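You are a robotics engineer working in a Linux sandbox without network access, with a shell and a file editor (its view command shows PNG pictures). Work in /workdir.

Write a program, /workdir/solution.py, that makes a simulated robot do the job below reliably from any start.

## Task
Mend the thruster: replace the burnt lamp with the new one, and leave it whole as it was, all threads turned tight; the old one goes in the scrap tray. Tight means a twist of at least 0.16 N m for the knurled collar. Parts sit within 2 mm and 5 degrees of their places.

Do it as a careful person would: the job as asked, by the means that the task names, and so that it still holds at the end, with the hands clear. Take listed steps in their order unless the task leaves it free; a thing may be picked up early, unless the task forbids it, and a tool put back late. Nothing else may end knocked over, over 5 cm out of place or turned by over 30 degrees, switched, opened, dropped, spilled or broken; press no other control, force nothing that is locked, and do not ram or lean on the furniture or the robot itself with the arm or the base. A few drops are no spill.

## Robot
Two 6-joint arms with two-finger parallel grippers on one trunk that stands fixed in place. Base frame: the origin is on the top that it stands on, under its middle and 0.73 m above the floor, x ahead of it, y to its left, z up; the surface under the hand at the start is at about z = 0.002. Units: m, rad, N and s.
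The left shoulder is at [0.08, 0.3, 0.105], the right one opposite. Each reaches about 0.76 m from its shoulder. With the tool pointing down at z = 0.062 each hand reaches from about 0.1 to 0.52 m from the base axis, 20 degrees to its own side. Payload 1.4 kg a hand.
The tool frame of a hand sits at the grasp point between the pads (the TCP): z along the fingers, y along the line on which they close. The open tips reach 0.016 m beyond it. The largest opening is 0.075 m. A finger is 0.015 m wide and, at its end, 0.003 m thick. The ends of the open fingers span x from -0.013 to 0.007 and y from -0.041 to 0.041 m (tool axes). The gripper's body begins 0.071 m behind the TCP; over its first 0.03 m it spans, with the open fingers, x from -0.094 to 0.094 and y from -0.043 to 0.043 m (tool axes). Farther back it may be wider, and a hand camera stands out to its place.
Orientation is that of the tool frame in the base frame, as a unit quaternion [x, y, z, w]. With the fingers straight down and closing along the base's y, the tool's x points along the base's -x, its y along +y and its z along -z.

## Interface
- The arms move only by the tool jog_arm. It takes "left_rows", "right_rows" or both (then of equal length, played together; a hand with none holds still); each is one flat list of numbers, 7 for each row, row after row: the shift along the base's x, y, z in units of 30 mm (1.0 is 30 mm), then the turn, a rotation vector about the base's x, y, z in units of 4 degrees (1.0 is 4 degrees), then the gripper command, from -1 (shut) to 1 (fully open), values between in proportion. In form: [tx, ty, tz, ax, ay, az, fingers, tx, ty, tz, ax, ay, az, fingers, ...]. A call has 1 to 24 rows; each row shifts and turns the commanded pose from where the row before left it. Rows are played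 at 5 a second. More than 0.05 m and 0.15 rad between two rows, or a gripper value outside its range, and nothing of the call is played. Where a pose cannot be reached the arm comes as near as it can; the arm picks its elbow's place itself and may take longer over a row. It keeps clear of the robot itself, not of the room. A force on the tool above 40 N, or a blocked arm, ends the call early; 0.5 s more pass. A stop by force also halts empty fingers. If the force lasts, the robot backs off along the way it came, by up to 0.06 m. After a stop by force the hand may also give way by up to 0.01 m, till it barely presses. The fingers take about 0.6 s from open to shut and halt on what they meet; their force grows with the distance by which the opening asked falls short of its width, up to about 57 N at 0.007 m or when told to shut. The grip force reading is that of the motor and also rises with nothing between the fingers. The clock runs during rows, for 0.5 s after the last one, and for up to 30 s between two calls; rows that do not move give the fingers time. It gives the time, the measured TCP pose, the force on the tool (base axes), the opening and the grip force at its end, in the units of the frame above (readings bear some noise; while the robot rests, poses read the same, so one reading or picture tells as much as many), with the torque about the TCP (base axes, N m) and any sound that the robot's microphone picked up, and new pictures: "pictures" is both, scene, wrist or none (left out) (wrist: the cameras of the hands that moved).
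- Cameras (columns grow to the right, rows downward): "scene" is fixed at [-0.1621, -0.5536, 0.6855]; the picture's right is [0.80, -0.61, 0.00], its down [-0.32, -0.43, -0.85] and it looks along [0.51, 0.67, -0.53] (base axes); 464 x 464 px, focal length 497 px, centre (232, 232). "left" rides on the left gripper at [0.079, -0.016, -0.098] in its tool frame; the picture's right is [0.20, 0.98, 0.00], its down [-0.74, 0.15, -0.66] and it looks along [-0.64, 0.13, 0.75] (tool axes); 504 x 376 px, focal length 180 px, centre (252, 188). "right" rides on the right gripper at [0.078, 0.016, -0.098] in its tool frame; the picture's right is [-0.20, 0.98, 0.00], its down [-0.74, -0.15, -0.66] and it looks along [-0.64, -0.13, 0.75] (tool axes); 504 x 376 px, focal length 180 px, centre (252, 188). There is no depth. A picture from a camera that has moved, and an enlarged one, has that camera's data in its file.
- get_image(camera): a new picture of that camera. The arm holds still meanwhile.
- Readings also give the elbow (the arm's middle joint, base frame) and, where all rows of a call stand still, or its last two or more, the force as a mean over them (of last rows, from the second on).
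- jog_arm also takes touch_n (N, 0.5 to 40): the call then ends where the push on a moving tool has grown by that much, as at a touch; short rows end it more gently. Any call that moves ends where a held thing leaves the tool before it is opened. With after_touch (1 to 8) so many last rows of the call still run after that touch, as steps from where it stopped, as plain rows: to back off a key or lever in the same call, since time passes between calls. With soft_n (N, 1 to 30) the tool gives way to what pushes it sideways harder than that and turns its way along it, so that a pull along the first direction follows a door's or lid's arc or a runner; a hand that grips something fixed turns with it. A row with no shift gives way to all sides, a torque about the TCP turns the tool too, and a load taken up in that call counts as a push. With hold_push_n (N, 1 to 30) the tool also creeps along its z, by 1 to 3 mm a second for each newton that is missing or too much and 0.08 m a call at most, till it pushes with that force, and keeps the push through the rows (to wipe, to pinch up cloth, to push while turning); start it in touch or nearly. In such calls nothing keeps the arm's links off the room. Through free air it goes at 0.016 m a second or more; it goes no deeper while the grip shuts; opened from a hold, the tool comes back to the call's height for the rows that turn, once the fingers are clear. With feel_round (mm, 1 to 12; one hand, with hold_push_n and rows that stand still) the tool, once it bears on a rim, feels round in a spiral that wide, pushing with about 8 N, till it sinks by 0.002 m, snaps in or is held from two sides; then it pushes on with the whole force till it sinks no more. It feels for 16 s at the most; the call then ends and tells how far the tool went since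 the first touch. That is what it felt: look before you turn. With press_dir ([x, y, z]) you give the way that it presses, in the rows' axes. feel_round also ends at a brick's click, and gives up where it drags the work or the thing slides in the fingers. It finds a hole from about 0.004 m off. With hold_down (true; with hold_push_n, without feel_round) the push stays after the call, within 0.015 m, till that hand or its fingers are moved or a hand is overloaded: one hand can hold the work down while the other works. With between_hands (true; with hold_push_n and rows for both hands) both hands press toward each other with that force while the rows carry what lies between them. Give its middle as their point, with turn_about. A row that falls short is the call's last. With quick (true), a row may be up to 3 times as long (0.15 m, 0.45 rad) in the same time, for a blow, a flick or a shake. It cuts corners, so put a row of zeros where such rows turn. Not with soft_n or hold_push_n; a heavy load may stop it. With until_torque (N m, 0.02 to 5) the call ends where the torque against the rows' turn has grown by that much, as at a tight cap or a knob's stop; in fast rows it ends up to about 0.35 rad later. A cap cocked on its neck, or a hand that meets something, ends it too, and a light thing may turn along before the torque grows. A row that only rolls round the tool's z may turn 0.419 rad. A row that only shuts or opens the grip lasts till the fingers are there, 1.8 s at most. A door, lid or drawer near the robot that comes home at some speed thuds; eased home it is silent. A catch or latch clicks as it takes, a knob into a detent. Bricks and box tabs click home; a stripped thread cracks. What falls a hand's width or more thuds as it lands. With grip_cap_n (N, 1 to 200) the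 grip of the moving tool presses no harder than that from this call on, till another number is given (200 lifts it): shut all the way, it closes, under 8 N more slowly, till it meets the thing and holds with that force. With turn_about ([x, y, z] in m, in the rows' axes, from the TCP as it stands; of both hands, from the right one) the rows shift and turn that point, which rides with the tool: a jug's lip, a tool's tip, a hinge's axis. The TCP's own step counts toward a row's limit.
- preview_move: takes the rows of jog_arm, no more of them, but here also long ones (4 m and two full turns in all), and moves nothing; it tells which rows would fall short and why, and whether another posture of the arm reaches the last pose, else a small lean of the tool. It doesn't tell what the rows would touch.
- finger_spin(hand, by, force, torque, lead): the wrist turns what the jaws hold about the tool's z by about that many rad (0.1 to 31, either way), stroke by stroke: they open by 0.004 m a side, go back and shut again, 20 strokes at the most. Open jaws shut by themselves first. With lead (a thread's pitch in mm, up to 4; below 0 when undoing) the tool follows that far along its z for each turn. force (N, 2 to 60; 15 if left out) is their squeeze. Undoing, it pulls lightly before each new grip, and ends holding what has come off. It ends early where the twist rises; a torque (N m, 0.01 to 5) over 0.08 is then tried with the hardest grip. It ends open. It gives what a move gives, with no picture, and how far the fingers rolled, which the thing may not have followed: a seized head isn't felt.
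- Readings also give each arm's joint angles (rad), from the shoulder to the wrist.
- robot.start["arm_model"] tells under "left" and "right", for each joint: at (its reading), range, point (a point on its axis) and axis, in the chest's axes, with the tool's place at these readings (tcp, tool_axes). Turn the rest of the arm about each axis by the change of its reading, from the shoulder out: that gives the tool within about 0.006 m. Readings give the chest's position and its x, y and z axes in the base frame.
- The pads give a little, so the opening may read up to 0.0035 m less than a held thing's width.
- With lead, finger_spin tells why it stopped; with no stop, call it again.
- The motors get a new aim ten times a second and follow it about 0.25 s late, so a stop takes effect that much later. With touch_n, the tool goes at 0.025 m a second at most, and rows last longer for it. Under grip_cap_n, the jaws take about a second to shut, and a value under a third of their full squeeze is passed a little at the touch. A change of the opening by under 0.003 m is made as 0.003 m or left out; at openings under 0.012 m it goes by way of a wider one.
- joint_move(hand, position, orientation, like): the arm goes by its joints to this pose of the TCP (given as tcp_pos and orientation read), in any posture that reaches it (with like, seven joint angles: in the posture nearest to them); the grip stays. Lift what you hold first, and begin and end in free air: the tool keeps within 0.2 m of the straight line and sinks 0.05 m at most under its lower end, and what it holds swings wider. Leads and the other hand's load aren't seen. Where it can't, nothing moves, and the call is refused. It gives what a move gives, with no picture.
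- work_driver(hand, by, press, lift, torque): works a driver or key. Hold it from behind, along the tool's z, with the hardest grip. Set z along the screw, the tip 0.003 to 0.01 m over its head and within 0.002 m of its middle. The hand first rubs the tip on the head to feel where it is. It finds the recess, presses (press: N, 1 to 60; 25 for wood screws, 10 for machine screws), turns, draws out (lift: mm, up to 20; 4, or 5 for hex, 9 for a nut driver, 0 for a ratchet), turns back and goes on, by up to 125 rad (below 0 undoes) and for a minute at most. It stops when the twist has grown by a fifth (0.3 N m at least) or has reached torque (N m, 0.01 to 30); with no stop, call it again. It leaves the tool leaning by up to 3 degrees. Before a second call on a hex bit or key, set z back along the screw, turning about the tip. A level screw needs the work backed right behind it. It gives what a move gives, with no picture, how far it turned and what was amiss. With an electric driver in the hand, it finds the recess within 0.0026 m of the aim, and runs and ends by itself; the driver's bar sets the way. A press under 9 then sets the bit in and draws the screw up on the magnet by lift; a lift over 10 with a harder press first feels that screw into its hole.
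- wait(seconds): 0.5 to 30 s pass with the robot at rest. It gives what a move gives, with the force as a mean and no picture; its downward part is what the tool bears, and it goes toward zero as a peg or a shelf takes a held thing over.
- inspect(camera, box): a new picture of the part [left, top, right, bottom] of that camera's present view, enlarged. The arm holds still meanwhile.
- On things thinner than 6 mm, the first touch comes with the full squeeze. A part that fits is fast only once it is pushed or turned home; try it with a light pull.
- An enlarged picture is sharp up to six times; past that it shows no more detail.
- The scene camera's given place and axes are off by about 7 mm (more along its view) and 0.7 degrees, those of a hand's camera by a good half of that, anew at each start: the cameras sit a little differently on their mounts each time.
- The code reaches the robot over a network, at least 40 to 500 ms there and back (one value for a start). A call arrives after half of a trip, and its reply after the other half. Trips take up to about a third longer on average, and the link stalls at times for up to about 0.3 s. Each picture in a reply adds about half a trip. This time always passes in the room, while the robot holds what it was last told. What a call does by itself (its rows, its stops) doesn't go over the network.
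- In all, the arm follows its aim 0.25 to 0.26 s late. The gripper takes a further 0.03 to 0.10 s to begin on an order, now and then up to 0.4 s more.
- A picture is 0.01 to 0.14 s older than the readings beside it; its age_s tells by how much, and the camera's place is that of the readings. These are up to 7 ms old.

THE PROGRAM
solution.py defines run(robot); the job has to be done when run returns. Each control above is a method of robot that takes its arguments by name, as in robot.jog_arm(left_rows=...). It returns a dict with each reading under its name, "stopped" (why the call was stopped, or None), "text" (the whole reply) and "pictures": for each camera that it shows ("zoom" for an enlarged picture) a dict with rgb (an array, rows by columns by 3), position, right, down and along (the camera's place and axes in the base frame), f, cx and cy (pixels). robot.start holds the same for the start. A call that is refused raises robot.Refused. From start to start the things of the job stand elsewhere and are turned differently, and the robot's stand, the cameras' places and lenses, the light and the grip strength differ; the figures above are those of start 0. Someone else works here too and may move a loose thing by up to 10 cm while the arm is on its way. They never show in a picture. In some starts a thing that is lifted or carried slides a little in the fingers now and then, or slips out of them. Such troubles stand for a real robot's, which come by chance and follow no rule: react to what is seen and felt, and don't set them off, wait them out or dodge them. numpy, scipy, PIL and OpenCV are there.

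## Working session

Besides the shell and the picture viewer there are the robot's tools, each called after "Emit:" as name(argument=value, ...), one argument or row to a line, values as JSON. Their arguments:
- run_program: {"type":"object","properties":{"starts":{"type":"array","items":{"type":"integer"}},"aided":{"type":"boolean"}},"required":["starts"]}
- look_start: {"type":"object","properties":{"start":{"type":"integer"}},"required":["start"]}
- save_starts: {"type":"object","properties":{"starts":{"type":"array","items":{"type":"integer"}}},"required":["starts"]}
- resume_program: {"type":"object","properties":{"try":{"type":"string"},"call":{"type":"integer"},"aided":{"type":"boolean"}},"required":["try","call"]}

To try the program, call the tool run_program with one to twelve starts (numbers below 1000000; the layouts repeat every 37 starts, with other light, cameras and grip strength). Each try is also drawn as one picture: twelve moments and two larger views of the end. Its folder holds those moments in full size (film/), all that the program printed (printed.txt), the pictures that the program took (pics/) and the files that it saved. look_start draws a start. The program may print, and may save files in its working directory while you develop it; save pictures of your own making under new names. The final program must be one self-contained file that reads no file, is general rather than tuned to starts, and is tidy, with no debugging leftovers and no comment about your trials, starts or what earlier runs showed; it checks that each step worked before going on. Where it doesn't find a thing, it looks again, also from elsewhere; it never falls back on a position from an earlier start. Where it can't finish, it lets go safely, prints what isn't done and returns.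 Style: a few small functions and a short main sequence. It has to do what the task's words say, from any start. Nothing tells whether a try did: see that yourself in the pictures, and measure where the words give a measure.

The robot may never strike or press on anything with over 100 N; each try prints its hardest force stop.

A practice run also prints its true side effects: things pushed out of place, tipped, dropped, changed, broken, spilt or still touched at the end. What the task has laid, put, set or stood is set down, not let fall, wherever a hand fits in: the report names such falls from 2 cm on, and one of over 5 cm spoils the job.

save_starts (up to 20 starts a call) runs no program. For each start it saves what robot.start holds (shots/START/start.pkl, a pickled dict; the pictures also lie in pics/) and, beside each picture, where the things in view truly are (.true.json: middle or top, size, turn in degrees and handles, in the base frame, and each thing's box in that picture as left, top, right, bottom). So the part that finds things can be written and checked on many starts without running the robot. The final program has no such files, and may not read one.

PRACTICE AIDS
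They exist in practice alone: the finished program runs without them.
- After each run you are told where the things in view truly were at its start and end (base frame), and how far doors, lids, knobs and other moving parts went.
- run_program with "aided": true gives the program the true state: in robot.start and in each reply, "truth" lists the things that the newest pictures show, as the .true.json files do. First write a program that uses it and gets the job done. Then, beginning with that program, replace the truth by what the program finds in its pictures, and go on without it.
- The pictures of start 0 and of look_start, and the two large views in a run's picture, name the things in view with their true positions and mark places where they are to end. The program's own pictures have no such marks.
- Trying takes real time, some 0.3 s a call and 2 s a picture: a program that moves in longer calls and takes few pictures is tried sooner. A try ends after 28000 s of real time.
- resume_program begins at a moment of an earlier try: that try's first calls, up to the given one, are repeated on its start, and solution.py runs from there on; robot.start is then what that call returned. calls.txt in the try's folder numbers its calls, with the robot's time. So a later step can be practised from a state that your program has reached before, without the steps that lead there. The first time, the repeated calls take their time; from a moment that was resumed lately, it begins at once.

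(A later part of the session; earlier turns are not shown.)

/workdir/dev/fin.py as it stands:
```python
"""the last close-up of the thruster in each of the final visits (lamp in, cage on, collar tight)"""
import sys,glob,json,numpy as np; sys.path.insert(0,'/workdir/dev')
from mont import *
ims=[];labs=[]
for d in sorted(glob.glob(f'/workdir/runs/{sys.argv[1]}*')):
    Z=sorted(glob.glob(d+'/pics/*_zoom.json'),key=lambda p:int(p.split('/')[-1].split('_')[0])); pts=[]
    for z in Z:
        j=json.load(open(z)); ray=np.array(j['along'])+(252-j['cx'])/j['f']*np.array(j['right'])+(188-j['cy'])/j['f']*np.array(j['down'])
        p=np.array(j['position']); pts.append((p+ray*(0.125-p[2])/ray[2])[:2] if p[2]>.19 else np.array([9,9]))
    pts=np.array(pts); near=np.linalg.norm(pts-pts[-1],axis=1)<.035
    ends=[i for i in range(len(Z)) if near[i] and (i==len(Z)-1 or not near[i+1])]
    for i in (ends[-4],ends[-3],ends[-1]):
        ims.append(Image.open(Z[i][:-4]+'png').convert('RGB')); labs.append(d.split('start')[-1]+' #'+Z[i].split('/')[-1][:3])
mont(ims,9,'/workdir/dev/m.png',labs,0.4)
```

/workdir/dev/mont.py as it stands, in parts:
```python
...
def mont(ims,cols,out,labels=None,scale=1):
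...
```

Emit:
run_program(
  starts=[294,296,298,300,302,304,306,307,309,310,311,312],
  aided=false,
)

```text
start 294: the program ran to its end; ended at 822 s after 679 calls; force stops 0; side effects: none; picture: runs/066_start294/film.png
truly, at the start (base frame, m): thruster body middle [0.374, 0.09, 0.058], turned -74.0 degrees; lamp middle [0.396, -0.028, 0.012], turned 42.0 degrees; thruster dome middle [0.374, 0.09, 0.132], turned -74.0 degrees; knurled collar middle [0.374, 0.09, 0.114], turned -74.0 degrees; scrap top [0.3, 0.283, 0.006], turned -90.0 degrees; landing leg middle [0.441, -0.263, 0.044], turned 180.0 degrees; landing leg middle [0.441, -0.219, 0.044], turned -180.0 degrees; white fuel tank middle [0.34, -0.262, 0.024], turned -90.0 degrees; scrap tray middle [0.3, 0.283, 0.013], turned -90.0 degrees; landing leg middle [0.441, -0.175, 0.044], turned -180.0 degrees; orange fuel tank middle [0.34, -0.202, 0.024], turned -90.0 degrees; moon base middle [0.37, -0.412, 0.037], turned -90.0 degrees; landing leg middle [0.441, -0.131, 0.044], turned -180.0 degrees; white fuel tank middle [0.28, -0.137, 0.024], turned -90.0 degrees; leaflet middle [0.644, 0.183, 0.133], turned -90.0 degrees; leaflet middle [0.644, -0.442, 0.133], turned -90.0 degrees
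truly, at the end (base frame, m): thruster body middle [0.374, 0.091, 0.058], turned -78.0 degrees; thruster dome middle [0.375, 0.09, 0.132], turned -83.0 degrees; knurled collar middle [0.374, 0.091, 0.114], turned -30.0 degrees; burnt lamp middle [0.303, 0.285, 0.016], turned -43.0 degrees; scrap top [0.3, 0.283, 0.006], turned -90.0 degrees; landing leg middle [0.441, -0.263, 0.044], turned 180.0 degrees; landing leg middle [0.441, -0.219, 0.044], turned -180.0 degrees; white fuel tank middle [0.34, -0.262, 0.024], turned -90.0 degrees; landing leg middle [0.441, -0.175, 0.044], turned -180.0 degrees; orange fuel tank middle [0.34, -0.202, 0.024], turned -90.0 degrees; moon base middle [0.37, -0.412, 0.037], turned -90.0 degrees; landing leg middle [0.441, -0.131, 0.044], turned -180.0 degrees; white fuel tank middle [0.28, -0.137, 0.024], turned -90.0 degrees; leaflet middle [0.644, -0.442, 0.133], turned -90.0 degrees; scrap tray middle [0.3, 0.283, 0.013], turned -90.0 degrees; leaflet middle [0.644, 0.183, 0.133], turned -90.0 degrees

start 296: the program ran to its end; ended at 876 s after 712 calls; force stops 1, the hardest at 40 N; side effects: none; picture: runs/066_start296/film.png
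truly, at the start (base frame, m): thruster body middle [0.353, 0.081, 0.058], turned -97.0 degrees; lamp middle [0.339, -0.018, 0.012], turned 142.0 degrees; thruster dome middle [0.353, 0.081, 0.132], turned -97.0 degrees; knurled collar middle [0.353, 0.081, 0.114], turned -97.0 degrees; scrap top [0.3, 0.283, 0.006], turned -90.0 degrees; landing leg middle [0.441, -0.263, 0.044], turned 180.0 degrees; landing leg middle [0.441, -0.219, 0.044], turned -180.0 degrees; white fuel tank middle [0.34, -0.262, 0.024], turned -90.0 degrees; orange fuel tank middle [0.34, -0.202, 0.024], turned -90.0 degrees; scrap tray middle [0.3, 0.283, 0.013], turned -90.0 degrees; landing leg middle [0.441, -0.175, 0.044], turned -180.0 degrees; moon base middle [0.37, -0.412, 0.037], turned -90.0 degrees; orange fuel tank middle [0.27, -0.262, 0.024], turned -90.0 degrees; landing leg middle [0.441, -0.131, 0.044], turned -180.0 degrees; leaflet middle [0.64, 0.198, 0.133], turned -89.0 degrees; leaflet middle [0.644, -0.442, 0.133], turned -90.0 degrees
truly, at the end (base frame, m): thruster body middle [0.352, 0.083, 0.058], turned -102.0 degrees; thruster dome middle [0.351, 0.083, 0.132], turned -91.0 degrees; knurled collar middle [0.352, 0.083, 0.114], turned -82.0 degrees; burnt lamp middle [0.3, 0.284, 0.016], turned -64.0 degrees; scrap top [0.3, 0.283, 0.006], turned -90.0 degrees; landing leg middle [0.441, -0.263, 0.044], turned 180.0 degrees; landing leg middle [0.441, -0.219, 0.044], turned -180.0 degrees; white fuel tank middle [0.34, -0.262, 0.024], turned -90.0 degrees; orange fuel tank middle [0.34, -0.202, 0.024], turned -90.0 degrees; landing leg middle [0.441, -0.175, 0.044], turned -180.0 degrees; moon base middle [0.37, -0.412, 0.037], turned -90.0 degrees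; orange fuel tank middle [0.27, -0.262, 0.024], turned -90.0 degrees; landing leg middle [0.441, -0.131, 0.044], turned -180.0 degrees; leaflet middle [0.644, -0.442, 0.133], turned -90.0 degrees; scrap tray middle [0.3, 0.283, 0.013], turned -90.0 degrees; engine bell middle [0.27, -0.567, 0.017], turned -90.0 degrees
Once more for the collar: it has moved.
Once more for the collar: the fingers haven't shut on it.

start 298: the program ran to its end; ended at 817 s after 680 calls; force stops 0; side effects: none; picture: runs/066_start298/film.png
truly, at the start (base frame, m): thruster body middle [0.413, 0.191, 0.058], turned -104.0 degrees; lamp middle [0.308, 0.059, 0.012], turned -111.0 degrees; thruster dome middle [0.413, 0.191, 0.132], turned -104.0 degrees; knurled collar middle [0.413, 0.191, 0.114], turned -104.0 degrees; scrap top [0.3, 0.283, 0.006], turned -90.0 degrees; landing leg middle [0.441, -0.263, 0.044], turned 180.0 degrees; landing leg middle [0.441, -0.219, 0.044], turned -180.0 degrees; white fuel tank middle [0.34, -0.262, 0.024], turned -90.0 degrees; scrap tray middle [0.3, 0.283, 0.013], turned -90.0 degrees; landing leg middle [0.441, -0.175, 0.044], turned -180.0 degrees; orange fuel tank middle [0.34, -0.202, 0.024], turned -90.0 degrees; moon base middle [0.37, -0.412, 0.037], turned -90.0 degrees; orange fuel tank middle [0.27, -0.262, 0.024], turned -90.0 degrees; landing leg middle [0.441, -0.131, 0.044], turned -180.0 degrees; white fuel tank middle [0.28, -0.137, 0.024], turned -90.0 degrees; leaflet middle [0.644, 0.183, 0.133], turned -90.0 degrees
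truly, at the end (base frame, m): thruster body middle [0.412, 0.191, 0.058], turned -106.0 degrees; thruster dome middle [0.413, 0.191, 0.132], turned -104.0 degrees; knurled collar middle [0.412, 0.191, 0.114], turned -52.0 degrees; burnt lamp middle [0.304, 0.285, 0.016], turned -86.0 degrees; scrap top [0.3, 0.283, 0.006], turned -90.0 degrees; landing leg middle [0.441, -0.263, 0.044], turned 180.0 degrees; landing leg middle [0.441, -0.219, 0.044], turned -180.0 degrees; white fuel tank middle [0.34, -0.262, 0.024], turned -90.0 degrees; landing leg middle [0.441, -0.175, 0.044], turned -180.0 degrees; orange fuel tank middle [0.34, -0.202, 0.024], turned -90.0 degrees; moon base middle [0.37, -0.412, 0.037], turned -90.0 degrees; orange fuel tank middle [0.27, -0.262, 0.024], turned -90.0 degrees; landing leg middle [0.441, -0.131, 0.044], turned -180.0 degrees; white fuel tank middle [0.28, -0.137, 0.024], turned -90.0 degrees; scrap tray middle [0.3, 0.283, 0.013], turned -90.0 degrees; leaflet middle [0.644, 0.183, 0.133], turned -90.0 degrees

start 300: the program ran to its end; ended at 811 s after 684 calls; force stops 0; side effects: none; picture: runs/066_start300/film.png
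truly, at the start (base frame, m): thruster body middle [0.34, 0.082, 0.058], turned -104.0 degrees; lamp middle [0.3, -0.017, 0.012], turned 155.0 degrees; thruster dome middle [0.34, 0.082, 0.132], turned -104.0 degrees; knurled collar middle [0.34, 0.082, 0.114], turned -104.0 degrees; scrap top [0.3, 0.283, 0.006], turned -90.0 degrees; landing leg middle [0.441, -0.263, 0.044], turned 180.0 degrees; landing leg middle [0.441, -0.219, 0.044], turned -180.0 degrees; white fuel tank middle [0.34, -0.262, 0.024], turned -90.0 degrees; scrap tray middle [0.3, 0.283, 0.013], turned -90.0 degrees; landing leg middle [0.441, -0.175, 0.044], turned -180.0 degrees; orange fuel tank middle [0.34, -0.202, 0.024], turned -90.0 degrees; moon base middle [0.37, -0.412, 0.037], turned -90.0 degrees; orange fuel tank middle [0.27, -0.262, 0.024], turned -90.0 degrees; landing leg middle [0.441, -0.131, 0.044], turned -180.0 degrees; leaflet middle [0.644, 0.183, 0.133], turned -90.0 degrees; leaflet middle [0.644, -0.442, 0.133], turned -90.0 degrees
truly, at the end (base frame, m): thruster body middle [0.34, 0.084, 0.058], turned -110.0 degrees; thruster dome middle [0.34, 0.084, 0.132], turned -111.0 degrees; knurled collar middle [0.34, 0.084, 0.114], turned -60.0 degrees; burnt lamp middle [0.304, 0.286, 0.016], turned -70.0 degrees; scrap top [0.3, 0.283, 0.006], turned -90.0 degrees; landing leg middle [0.441, -0.263, 0.044], turned 180.0 degrees; landing leg middle [0.441, -0.219, 0.044], turned -180.0 degrees; white fuel tank middle [0.34, -0.262, 0.024], turned -90.0 degrees; landing leg middle [0.441, -0.175, 0.044], turned -180.0 degrees; orange fuel tank middle [0.34, -0.202, 0.024], turned -90.0 degrees; moon base middle [0.37, -0.412, 0.037], turned -90.0 degrees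; orange fuel tank middle [0.27, -0.262, 0.024], turned -90.0 degrees; landing leg middle [0.441, -0.131, 0.044], turned -180.0 degrees; leaflet middle [0.644, -0.442, 0.133], turned -90.0 degrees; scrap tray middle [0.3, 0.283, 0.013], turned -90.0 degrees; leaflet middle [0.644, 0.183, 0.133], turned -90.0 degrees

start 302: the program ran to its end; ended at 863 s after 739 calls; force stops 0; side effects: none; picture: runs/066_start302/film.png
truly, at the start (base frame, m): thruster body middle [0.409, 0.114, 0.058], turned -71.0 degrees; lamp middle [0.306, 0.143, 0.012], turned -130.0 degrees; thruster dome middle [0.409, 0.114, 0.132], turned -71.0 degrees; knurled collar middle [0.409, 0.114, 0.114], turned -71.0 degrees; scrap top [0.3, 0.283, 0.006], turned -90.0 degrees; landing leg middle [0.441, -0.263, 0.044], turned 180.0 degrees; landing leg middle [0.441, -0.219, 0.044], turned -180.0 degrees; white fuel tank middle [0.34, -0.262, 0.024], turned -90.0 degrees; scrap tray middle [0.3, 0.283, 0.013], turned -90.0 degrees; landing leg middle [0.441, -0.175, 0.044], turned -180.0 degrees; orange fuel tank middle [0.34, -0.202, 0.024], turned -90.0 degrees; moon base middle [0.37, -0.412, 0.037], turned -90.0 degrees; orange fuel tank middle [0.27, -0.262, 0.024], turned -90.0 degrees; landing leg middle [0.441, -0.131, 0.044], turned -180.0 degrees; leaflet middle [0.644, 0.183, 0.133], turned -90.0 degrees; leaflet middle [0.644, -0.442, 0.133], turned -90.0 degrees
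truly, at the end (base frame, m): thruster body middle [0.401, 0.12, 0.058], turned -83.0 degrees; thruster dome middle [0.401, 0.12, 0.132], turned -92.0 degrees; knurled collar middle [0.401, 0.12, 0.114], turned -85.0 degrees; burnt lamp middle [0.301, 0.285, 0.016], turned -47.0 degrees; scrap top [0.3, 0.283, 0.006], turned -90.0 degrees; landing leg middle [0.441, -0.263, 0.044], turned 180.0 degrees; landing leg middle [0.441, -0.219, 0.044], turned -180.0 degrees; white fuel tank middle [0.34, -0.262, 0.024], turned -90.0 degrees; landing leg middle [0.441, -0.175, 0.044], turned -180.0 degrees; orange fuel tank middle [0.34, -0.202, 0.024], turned -90.0 degrees; moon base middle [0.37, -0.412, 0.037], turned -90.0 degrees; orange fuel tank middle [0.27, -0.262, 0.024], turned -90.0 degrees; landing leg middle [0.441, -0.131, 0.044], turned -180.0 degrees; leaflet middle [0.644, 0.183, 0.133], turned -90.0 degrees; leaflet middle [0.644, -0.442, 0.133], turned -90.0 degrees; scrap tray middle [0.3, 0.283, 0.013], turned -90.0 degrees

start 304: the program ran to its end; ended at 867 s after 681 calls; force stops 0; side effects: none; picture: runs/066_start304/film.png
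truly, at the start (base frame, m): thruster body middle [0.302, 0.161, 0.058], turned -89.0 degrees; lamp middle [0.491, 0.246, 0.012], turned 163.0 degrees; thruster dome middle [0.302, 0.161, 0.132], turned -89.0 degrees; knurled collar middle [0.302, 0.161, 0.114], turned -89.0 degrees; scrap top [0.3, 0.333, 0.006], turned -90.0 degrees; landing leg middle [0.441, -0.213, 0.044], turned 180.0 degrees; moon base middle [0.37, -0.362, 0.037], turned -90.0 degrees; white fuel tank middle [0.34, -0.212, 0.024], turned -90.0 degrees; scrap tray middle [0.3, 0.333, 0.013], turned -90.0 degrees; landing leg middle [0.441, -0.169, 0.044], turned -180.0 degrees; orange fuel tank middle [0.27, -0.212, 0.024], turned -90.0 degrees; orange fuel tank middle [0.34, -0.152, 0.024], turned -90.0 degrees; landing leg middle [0.441, -0.125, 0.044], turned -180.0 degrees; landing leg middle [0.441, -0.081, 0.044], turned -180.0 degrees; leaflet middle [0.642, 0.236, 0.133], turned -88.0 degrees; leaflet middle [0.644, -0.392, 0.133], turned -90.0 degrees
truly, at the end (base frame, m): thruster body middle [0.302, 0.162, 0.058], turned -90.0 degrees; thruster dome middle [0.302, 0.162, 0.132], turned -74.0 degrees; knurled collar middle [0.302, 0.162, 0.114], turned -33.0 degrees; burnt lamp middle [0.301, 0.334, 0.016], turned -46.0 degrees; scrap top [0.3, 0.333, 0.006], turned -90.0 degrees; landing leg middle [0.441, -0.213, 0.044], turned 180.0 degrees; moon base middle [0.37, -0.362, 0.037], turned -90.0 degrees; white fuel tank middle [0.34, -0.212, 0.024], turned -90.0 degrees; landing leg middle [0.441, -0.169, 0.044], turned -180.0 degrees; orange fuel tank middle [0.27, -0.212, 0.024], turned -90.0 degrees; orange fuel tank middle [0.34, -0.152, 0.024], turned -90.0 degrees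; landing leg middle [0.441, -0.125, 0.044], turned -180.0 degrees; landing leg middle [0.441, -0.081, 0.044], turned -180.0 degrees; leaflet middle [0.644, -0.392, 0.133], turned -90.0 degrees; scrap tray middle [0.3, 0.333, 0.013], turned -90.0 degrees; engine bell middle [0.27, -0.517, 0.017], turned -90.0 degrees

start 306: the program ran to its end; ended at 903 s after 783 calls; force stops 0; side effects: none; picture: runs/066_start306/film.png
truly, at the start (base frame, m): thruster body middle [0.42, 0.259, 0.058], turned -85.0 degrees; lamp middle [0.393, 0.06, 0.012], turned -163.0 degrees; thruster dome middle [0.42, 0.259, 0.132], turned -85.0 degrees; knurled collar middle [0.42, 0.259, 0.114], turned -85.0 degrees; scrap top [0.3, 0.383, 0.006], turned -90.0 degrees; moon base middle [0.37, -0.312, 0.037], turned -90.0 degrees; scrap tray middle [0.3, 0.383, 0.013], turned -90.0 degrees; landing leg middle [0.441, -0.163, 0.044], turned 180.0 degrees; white fuel tank middle [0.34, -0.162, 0.024], turned -90.0 degrees; landing leg middle [0.441, -0.119, 0.044], turned -180.0 degrees; orange fuel tank middle [0.34, -0.102, 0.024], turned -90.0 degrees; landing leg middle [0.441, -0.075, 0.044], turned -180.0 degrees; engine bell middle [0.27, -0.467, 0.017], turned -90.0 degrees; leaflet middle [0.644, -0.342, 0.133], turned -90.0 degrees; landing leg middle [0.441, -0.031, 0.044], turned -180.0 degrees; white fuel tank middle [0.28, -0.037, 0.024], turned -90.0 degrees
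truly, at the end (base frame, m): thruster body middle [0.414, 0.264, 0.058], turned -95.0 degrees; thruster dome middle [0.414, 0.264, 0.132], turned -95.0 degrees; knurled collar middle [0.414, 0.264, 0.114], turned -38.0 degrees; burnt lamp middle [0.302, 0.387, 0.016], turned -58.0 degrees; scrap top [0.3, 0.383, 0.006], turned -90.0 degrees; moon base middle [0.37, -0.312, 0.037], turned -90.0 degrees; landing leg middle [0.441, -0.163, 0.044], turned 180.0 degrees; white fuel tank middle [0.34, -0.162, 0.024], turned -90.0 degrees; landing leg middle [0.441, -0.119, 0.044], turned -180.0 degrees; orange fuel tank middle [0.34, -0.102, 0.024], turned -90.0 degrees; landing leg middle [0.441, -0.075, 0.044], turned -180.0 degrees; engine bell middle [0.27, -0.467, 0.017], turned -90.0 degrees; leaflet middle [0.644, -0.342, 0.133], turned -90.0 degrees; leaflet middle [0.637, 0.293, 0.133], turned -89.0 degrees; scrap tray middle [0.3, 0.383, 0.013], turned -90.0 degrees; landing leg middle [0.441, -0.031, 0.044], turned -180.0 degrees
Once more for the new lamp: it has moved.
Once more for the new lamp: it has moved.

start 307: the program ran to its end; ended at 984 s after 690 calls; force stops 0; side effects: none; picture: runs/066_start307/film.png
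truly, at the start (base frame, m): thruster body middle [0.303, 0.109, 0.058], turned -69.0 degrees; thruster dome middle [0.303, 0.109, 0.132], turned -69.0 degrees; knurled collar middle [0.303, 0.109, 0.114], turned -69.0 degrees; scrap top [0.437, 0.146, 0.006], turned -93.0 degrees; landing leg middle [0.441, -0.263, 0.044], turned 180.0 degrees; landing leg middle [0.441, -0.219, 0.044], turned -180.0 degrees; white fuel tank middle [0.34, -0.262, 0.024], turned -90.0 degrees; landing leg middle [0.441, -0.175, 0.044], turned -180.0 degrees; orange fuel tank middle [0.34, -0.202, 0.024], turned -90.0 degrees; moon base middle [0.37, -0.412, 0.037], turned -90.0 degrees; orange fuel tank middle [0.27, -0.262, 0.024], turned -90.0 degrees; landing leg middle [0.441, -0.131, 0.044], turned -180.0 degrees; scrap tray middle [0.437, 0.146, 0.013], turned -93.0 degrees; white fuel tank middle [0.28, -0.137, 0.024], turned -90.0 degrees; leaflet middle [0.644, 0.183, 0.133], turned -90.0 degrees; leaflet middle [0.644, -0.442, 0.133], turned -90.0 degrees
truly, at the end (base frame, m): thruster body middle [0.303, 0.11, 0.058], turned -72.0 degrees; thruster dome middle [0.303, 0.11, 0.132], turned -75.0 degrees; knurled collar middle [0.303, 0.11, 0.114], turned -24.0 degrees; scrap top [0.437, 0.146, 0.006], turned -93.0 degrees; landing leg middle [0.441, -0.263, 0.044], turned 180.0 degrees; landing leg middle [0.441, -0.219, 0.044], turned -180.0 degrees; white fuel tank middle [0.34, -0.262, 0.024], turned -90.0 degrees; landing leg middle [0.441, -0.175, 0.044], turned -180.0 degrees; orange fuel tank middle [0.34, -0.202, 0.024], turned -90.0 degrees; moon base middle [0.37, -0.412, 0.037], turned -90.0 degrees; orange fuel tank middle [0.27, -0.262, 0.024],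 turned -90.0 degrees; landing leg middle [0.441, -0.131, 0.044], turned -180.0 degrees; white fuel tank middle [0.28, -0.137, 0.024], turned -90.0 degrees; scrap tray middle [0.437, 0.146, 0.013], turned -93.0 degrees; leaflet middle [0.644, -0.442, 0.133], turned -90.0 degrees; engine bell middle [0.27, -0.567, 0.017], turned -90.0 degrees

start 309: the program ran to its end; ended at 1147 s after 719 calls; force stops 0; side effects: none; picture: runs/066_start309/film.png
truly, at the start (base frame, m): thruster body middle [0.423, 0.177, 0.058], turned -64.0 degrees; lamp middle [0.305, 0.165, 0.012], turned -143.0 degrees; thruster dome middle [0.423, 0.177, 0.132], turned -64.0 degrees; knurled collar middle [0.423, 0.177, 0.114], turned -64.0 degrees; scrap top [0.3, 0.333, 0.006], turned -90.0 degrees; landing leg middle [0.441, -0.213, 0.044], turned 180.0 degrees; moon base middle [0.37, -0.362, 0.037], turned -90.0 degrees; white fuel tank middle [0.34, -0.212, 0.024], turned -90.0 degrees; scrap tray middle [0.3, 0.333, 0.013], turned -90.0 degrees; landing leg middle [0.441, -0.169, 0.044], turned -180.0 degrees; orange fuel tank middle [0.27, -0.212, 0.024], turned -90.0 degrees; orange fuel tank middle [0.34, -0.152, 0.024], turned -90.0 degrees; landing leg middle [0.441, -0.125, 0.044], turned -180.0 degrees; landing leg middle [0.441, -0.081, 0.044], turned -180.0 degrees; leaflet middle [0.649, 0.245, 0.133], turned -90.0 degrees; leaflet middle [0.644, -0.392, 0.133], turned -90.0 degrees
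truly, at the end (base frame, m): thruster body middle [0.422, 0.178, 0.058], turned -69.0 degrees; thruster dome middle [0.422, 0.178, 0.132], turned -73.0 degrees; knurled collar middle [0.422, 0.178, 0.114], turned -18.0 degrees; burnt lamp middle [0.304, 0.334, 0.016], turned -39.0 degrees; scrap top [0.3, 0.333, 0.006], turned -90.0 degrees; landing leg middle [0.441, -0.213, 0.044], turned 180.0 degrees; moon base middle [0.37, -0.362, 0.037], turned -90.0 degrees; white fuel tank middle [0.34, -0.212, 0.024], turned -90.0 degrees; landing leg middle [0.441, -0.169, 0.044], turned -180.0 degrees; orange fuel tank middle [0.27, -0.212, 0.024], turned -90.0 degrees; orange fuel tank middle [0.34, -0.152, 0.024], turned -90.0 degrees; landing leg middle [0.441, -0.125, 0.044], turned -180.0 degrees; landing leg middle [0.441, -0.081, 0.044], turned -180.0 degrees; leaflet middle [0.644, -0.392, 0.133], turned -90.0 degrees; leaflet middle [0.649, 0.245, 0.133], turned -90.0 degrees; engine bell middle [0.27, -0.517, 0.017], turned -90.0 degrees

start 310: the program ran to its end; ended at 860 s after 693 calls; force stops 0; side effects: none; picture: runs/066_start310/film.png
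truly, at the start (base frame, m): thruster body middle [0.332, 0.11, 0.058], turned -82.0 degrees; lamp middle [0.343, 0.009, 0.012], turned -83.0 degrees; thruster dome middle [0.332, 0.11, 0.132], turned -82.0 degrees; knurled collar middle [0.332, 0.11, 0.114], turned -82.0 degrees; scrap top [0.3, 0.283, 0.006], turned -90.0 degrees; landing leg middle [0.441, -0.263, 0.044], turned 180.0 degrees; landing leg middle [0.441, -0.219, 0.044], turned -180.0 degrees; white fuel tank middle [0.34, -0.262, 0.024], turned -90.0 degrees; scrap tray middle [0.3, 0.283, 0.013], turned -90.0 degrees; orange fuel tank middle [0.34, -0.202, 0.024], turned -90.0 degrees; landing leg middle [0.441, -0.175, 0.044], turned -180.0 degrees; moon base middle [0.37, -0.412, 0.037], turned -90.0 degrees; orange fuel tank middle [0.27, -0.262, 0.024], turned -90.0 degrees; landing leg middle [0.441, -0.131, 0.044], turned -180.0 degrees; white fuel tank middle [0.28, -0.137, 0.024], turned -90.0 degrees; leaflet middle [0.638, 0.194, 0.133], turned -90.0 degrees
truly, at the end (base frame, m): thruster body middle [0.332, 0.11, 0.058], turned -84.0 degrees; thruster dome middle [0.332, 0.11, 0.132], turned -87.0 degrees; knurled collar middle [0.332, 0.11, 0.114], turned -30.0 degrees; burnt lamp middle [0.303, 0.285, 0.016], turned -50.0 degrees; scrap top [0.3, 0.283, 0.006], turned -90.0 degrees; landing leg middle [0.441, -0.263, 0.044], turned 180.0 degrees; landing leg middle [0.441, -0.219, 0.044], turned -180.0 degrees; white fuel tank middle [0.34, -0.262, 0.024], turned -90.0 degrees; orange fuel tank middle [0.34, -0.202, 0.024], turned -90.0 degrees; landing leg middle [0.441, -0.175, 0.044], turned -180.0 degrees; moon base middle [0.37, -0.412, 0.037], turned -90.0 degrees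; orange fuel tank middle [0.27, -0.262, 0.024], turned -90.0 degrees; landing leg middle [0.441, -0.131, 0.044], turned -180.0 degrees; white fuel tank middle [0.28, -0.137, 0.024], turned -90.0 degrees; scrap tray middle [0.3, 0.283, 0.013], turned -90.0 degrees; leaflet middle [0.644, -0.442, 0.133], turned -90.0 degrees

start 311: the program ran to its end; ended at 794 s after 681 calls; force stops 0; side effects: none; picture: runs/066_start311/film.png
truly, at the start (base frame, m): thruster body middle [0.338, 0.075, 0.058], turned -83.0 degrees; lamp middle [0.213, 0.073, 0.012], turned -170.0 degrees; thruster dome middle [0.338, 0.075, 0.132], turned -83.0 degrees; knurled collar middle [0.338, 0.075, 0.114], turned -83.0 degrees; scrap top [0.3, 0.283, 0.006], turned -90.0 degrees; landing leg middle [0.441, -0.263, 0.044], turned 180.0 degrees; landing leg middle [0.441, -0.219, 0.044], turned -180.0 degrees; white fuel tank middle [0.34, -0.262, 0.024], turned -90.0 degrees; scrap tray middle [0.3, 0.283, 0.013], turned -90.0 degrees; orange fuel tank middle [0.34, -0.202, 0.024], turned -90.0 degrees; landing leg middle [0.441, -0.175, 0.044], turned -180.0 degrees; moon base middle [0.37, -0.412, 0.037], turned -90.0 degrees; orange fuel tank middle [0.27, -0.262, 0.024], turned -90.0 degrees; landing leg middle [0.441, -0.131, 0.044], turned -180.0 degrees; leaflet middle [0.65, 0.167, 0.133], turned -90.0 degrees; leaflet middle [0.644, -0.442, 0.133], turned -90.0 degrees
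truly, at the end (base frame, m): thruster body middle [0.338, 0.075, 0.058], turned -85.0 degrees; thruster dome middle [0.338, 0.075, 0.132], turned -86.0 degrees; knurled collar middle [0.338, 0.075, 0.114], turned -32.0 degrees; burnt lamp middle [0.303, 0.285, 0.016], turned -49.0 degrees; scrap top [0.3, 0.283, 0.006], turned -90.0 degrees; landing leg middle [0.441, -0.263, 0.044], turned 180.0 degrees; landing leg middle [0.441, -0.219, 0.044], turned -180.0 degrees; white fuel tank middle [0.34, -0.262, 0.024], turned -90.0 degrees; orange fuel tank middle [0.34, -0.202, 0.024], turned -90.0 degrees; landing leg middle [0.441, -0.175, 0.044], turned -180.0 degrees; moon base middle [0.37, -0.412, 0.037], turned -90.0 degrees; orange fuel tank middle [0.27, -0.262, 0.024], turned -90.0 degrees; landing leg middle [0.441, -0.131, 0.044], turned -180.0 degrees; leaflet middle [0.644, -0.442, 0.133], turned -90.0 degrees; scrap tray middle [0.3, 0.283, 0.013], turned -90.0 degrees; leaflet middle [0.65, 0.167, 0.133], turned -90.0 degrees

start 312: the program ran to its end; ended at 789 s after 689 calls; force stops 0; side effects: none; picture: runs/066_start312/film.png
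truly, at the start (base frame, m): thruster body middle [0.392, 0.229, 0.058], turned -149.0 degrees; lamp middle [0.259, 0.06, 0.012], turned -148.0 degrees; thruster dome middle [0.392, 0.229, 0.132], turned -149.0 degrees; knurled collar middle [0.392, 0.229, 0.114], turned -149.0 degrees; scrap top [0.356, 0.024, 0.006], turned 107.0 degrees; landing leg middle [0.441, -0.263, 0.044], turned 180.0 degrees; landing leg middle [0.441, -0.219, 0.044], turned -180.0 degrees; white fuel tank middle [0.34, -0.262, 0.024], turned -90.0 degrees; landing leg middle [0.441, -0.175, 0.044], turned -180.0 degrees; orange fuel tank middle [0.34, -0.202, 0.024], turned -90.0 degrees; moon base middle [0.37, -0.412, 0.037], turned -90.0 degrees; orange fuel tank middle [0.27, -0.262, 0.024], turned -90.0 degrees; landing leg middle [0.441, -0.131, 0.044], turned -180.0 degrees; leaflet middle [0.644, -0.442, 0.133], turned -90.0 degrees; scrap tray middle [0.356, 0.024, 0.013], turned 107.0 degrees; engine bell middle [0.27, -0.567, 0.017], turned -90.0 degrees
truly, at the end (base frame, m): thruster body middle [0.39, 0.232, 0.058], turned -155.0 degrees; thruster dome middle [0.39, 0.231, 0.132], turned -139.0 degrees; knurled collar middle [0.39, 0.232, 0.114], turned -97.0 degrees; burnt lamp middle [0.361, 0.02, 0.016], turned 179.0 degrees; scrap top [0.356, 0.024, 0.006], turned 107.0 degrees; landing leg middle [0.441, -0.263, 0.044], turned 180.0 degrees; landing leg middle [0.441, -0.219, 0.044], turned -180.0 degrees; white fuel tank middle [0.34, -0.262, 0.024], turned -90.0 degrees; landing leg middle [0.441, -0.175, 0.044], turned -180.0 degrees; orange fuel tank middle [0.34, -0.202, 0.024], turned -90.0 degrees; moon base middle [0.37, -0.412, 0.037], turned -90.0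 degrees; orange fuel tank middle [0.27, -0.262, 0.024], turned -90.0 degrees; landing leg middle [0.441, -0.131, 0.044], turned -180.0 degrees; leaflet middle [0.644, -0.442, 0.133], turned -90.0 degrees; leaflet middle [0.647, 0.192, 0.133], turned -90.0 degrees; scrap tray middle [0.356, 0.024, 0.013], turned 107.0 degrees
Once more for the dome: it has moved.
```

```bash
cd /workdir; python3 dev/fin.py 066; cp dev/m.png dev/m3.png; grep -n -v -E "^[0-9]+ [0-9.]+ s [a-z_]+$" runs/066_start296/calls.txt | head; cat dev/mont.py; ls runs/066_start296/pics | wc -l; ls runs/066_start296/pics | sed -n 1,80p | tr '\n' ' '
```

```text
import pickle, numpy as np, sys
from PIL import Image, ImageDraw
def mont(ims,cols,out,labels=None,scale=1):
    ims=[Image.fromarray(i) if isinstance(i,np.ndarray) else i for i in ims]
    if scale!=1: ims=[i.resize((int(i.width*scale),int(i.height*scale)),Image.LANCZOS) for i in ims]
    w=max(i.width for i in ims);h=max(i.height for i in ims)
    rows=(len(ims)+cols-1)//cols
    M=Image.new('RGB',(w*cols,h*rows))
    for k,i in enumerate(ims):
        M.paste(i,((k%cols)*w,(k//cols)*h))
        if labels: ImageDraw.Draw(M).text(((k%cols)*w+3,(k//cols)*h+3),str(labels[k]),fill=(255,255,0))
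    M.save(out)
if __name__=='__main__':
    for a,name in((range(0,12),'a'),(range(12,24),'b'),(range(24,36),'c')):
        mont([pickle.load(open(f'shots/{i}/start.pkl','rb'))['pictures']['scene']['rgb'] for i in a],4,f'dev/scene_{name}.png',list(a))
358
000_left.json 000_left.png 000_right.json 000_right.png 000_scene.json 000_scene.png 004_left.json 004_left.png 005_zoom.json 005_zoom.png 007_zoom.json 007_zoom.png 008_zoom.json 008_zoom.png 011_left.json 011_left.png 012_zoom.json 012_zoom.png 016_left.json 016_left.png 017_zoom.json 017_zoom.png 021_left.json 021_left.png 022_zoom.json 022_zoom.png 026_left.json 026_left.png 027_zoom.json 027_zoom.png 032_left.json 032_left.png 033_zoom.json 033_zoom.png 034_left.json 034_left.png 041_left.json 041_left.png 042_zoom.json 042_zoom.png 044_left.json 044_left.png 045_zoom.json 045_zoom.png 047_left.json 047_left.png 048_zoom.json 048_zoom.png 059_left.json 059_left.png 060_zoom.json 060_zoom.png 071_left.json 071_left.png 072_zoom.json 072_zoom.png 081_left.json 081_left.png 082_zoom.json 082_zoom.png 092_left.json 092_left.png 093_zoom.json 093_zoom.png 102_left.json 102_left.png 103_zoom.json 103_zoom.png 112_left.json 112_left.png 113_zoom.json 113_zoom.png 122_left.json 122_left.png 123_zoom.json 123_zoom.png 132_left.json 132_left.png 133_zoom.json 133_zoom.png 
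```

View /workdir/dev/m3.png

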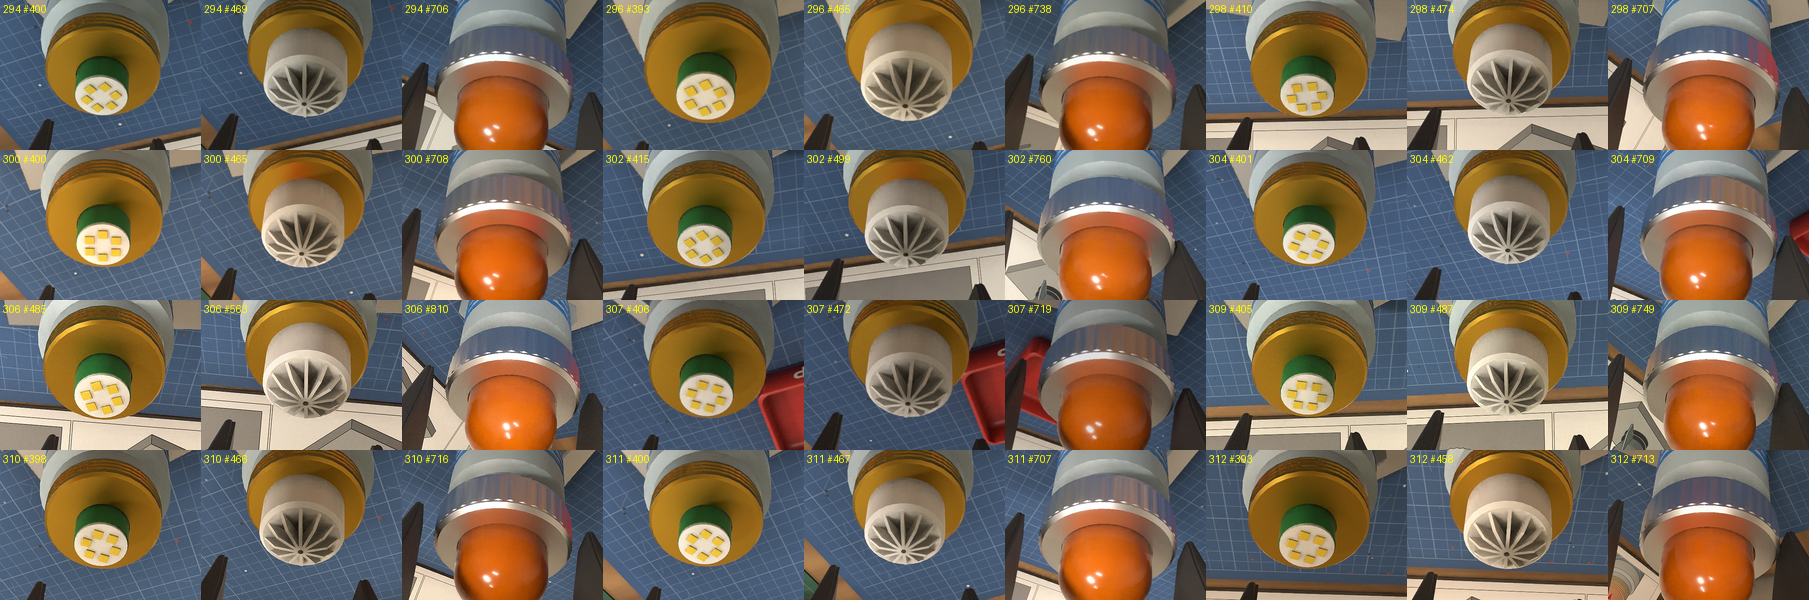

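View /workdir/runs/066_start307/film.png

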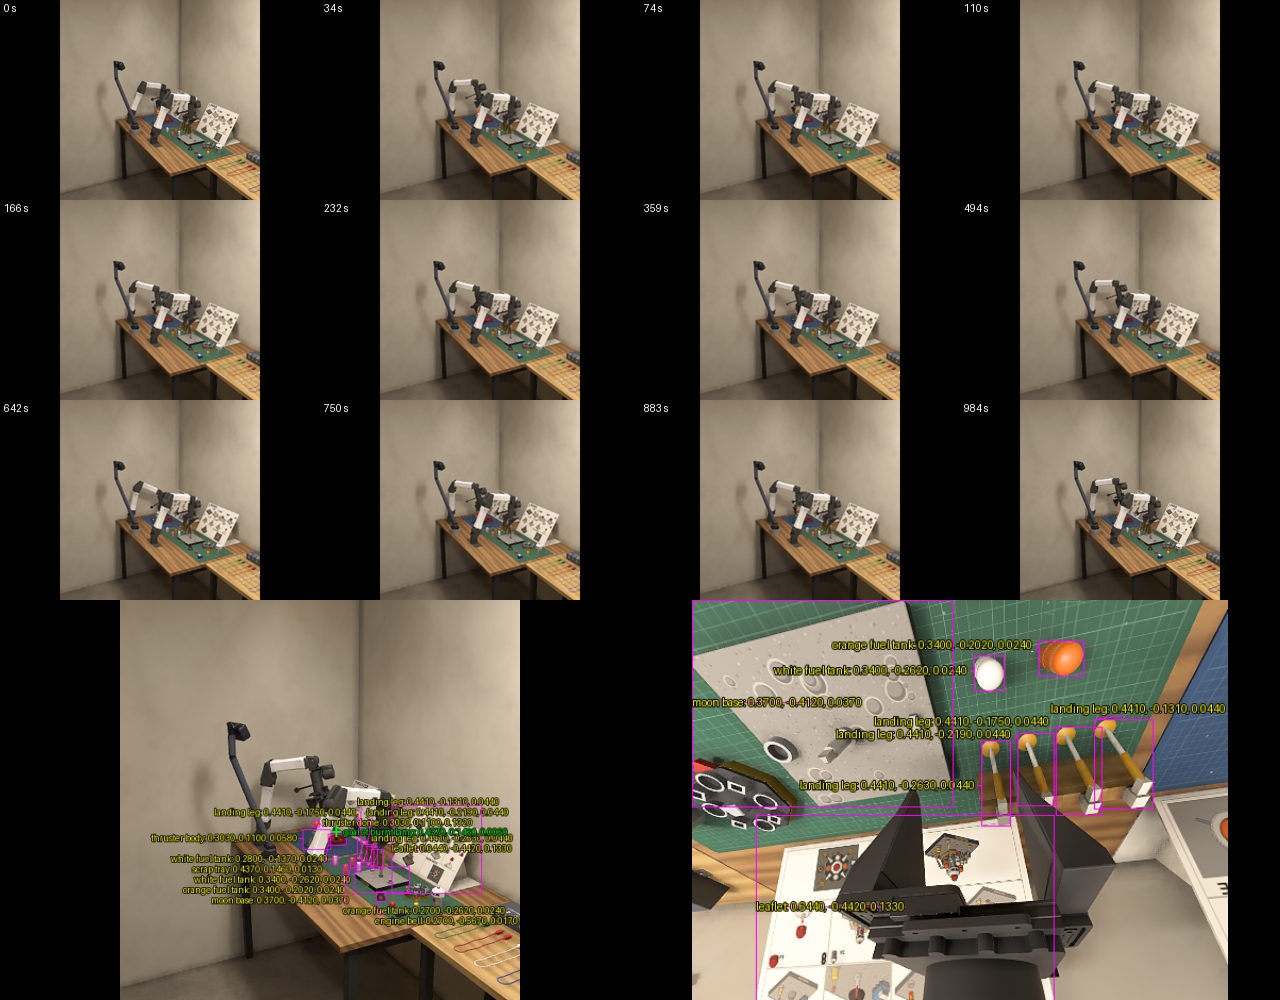

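```bash
cd /workdir; cat > dev/pk.py <<'E'
import sys,glob; sys.path.insert(0,'/workdir/dev')
from mont import *
ims=[];labs=[]
for a in sys.argv[4:]:
    run,lo,hi,kind=a.split(':')
    for p in sorted(glob.glob(f'/workdir/runs/{run}/pics/*_{kind}.png'),key=lambda p:int(p.split('/')[-1].split('_')[0])):
        n=int(p.split('/')[-1].split('_')[0])
        if int(lo)<=n<=int(hi): ims.append(Image.open(p).convert('RGB')); labs.append(run[-3:]+' #%d'%n)
print(len(ims)); mont(ims,int(sys.argv[2]),sys.argv[1],labs,float(sys.argv[3]))
E
python3 dev/pk.py dev/m4.png 5 0.6 066_start307:300:360:left 066_start307:690:730:left; python3 dev/pk.py dev/m5.png 9 0.42 '066_start296:530:660:*'
```

```text
8
36
```

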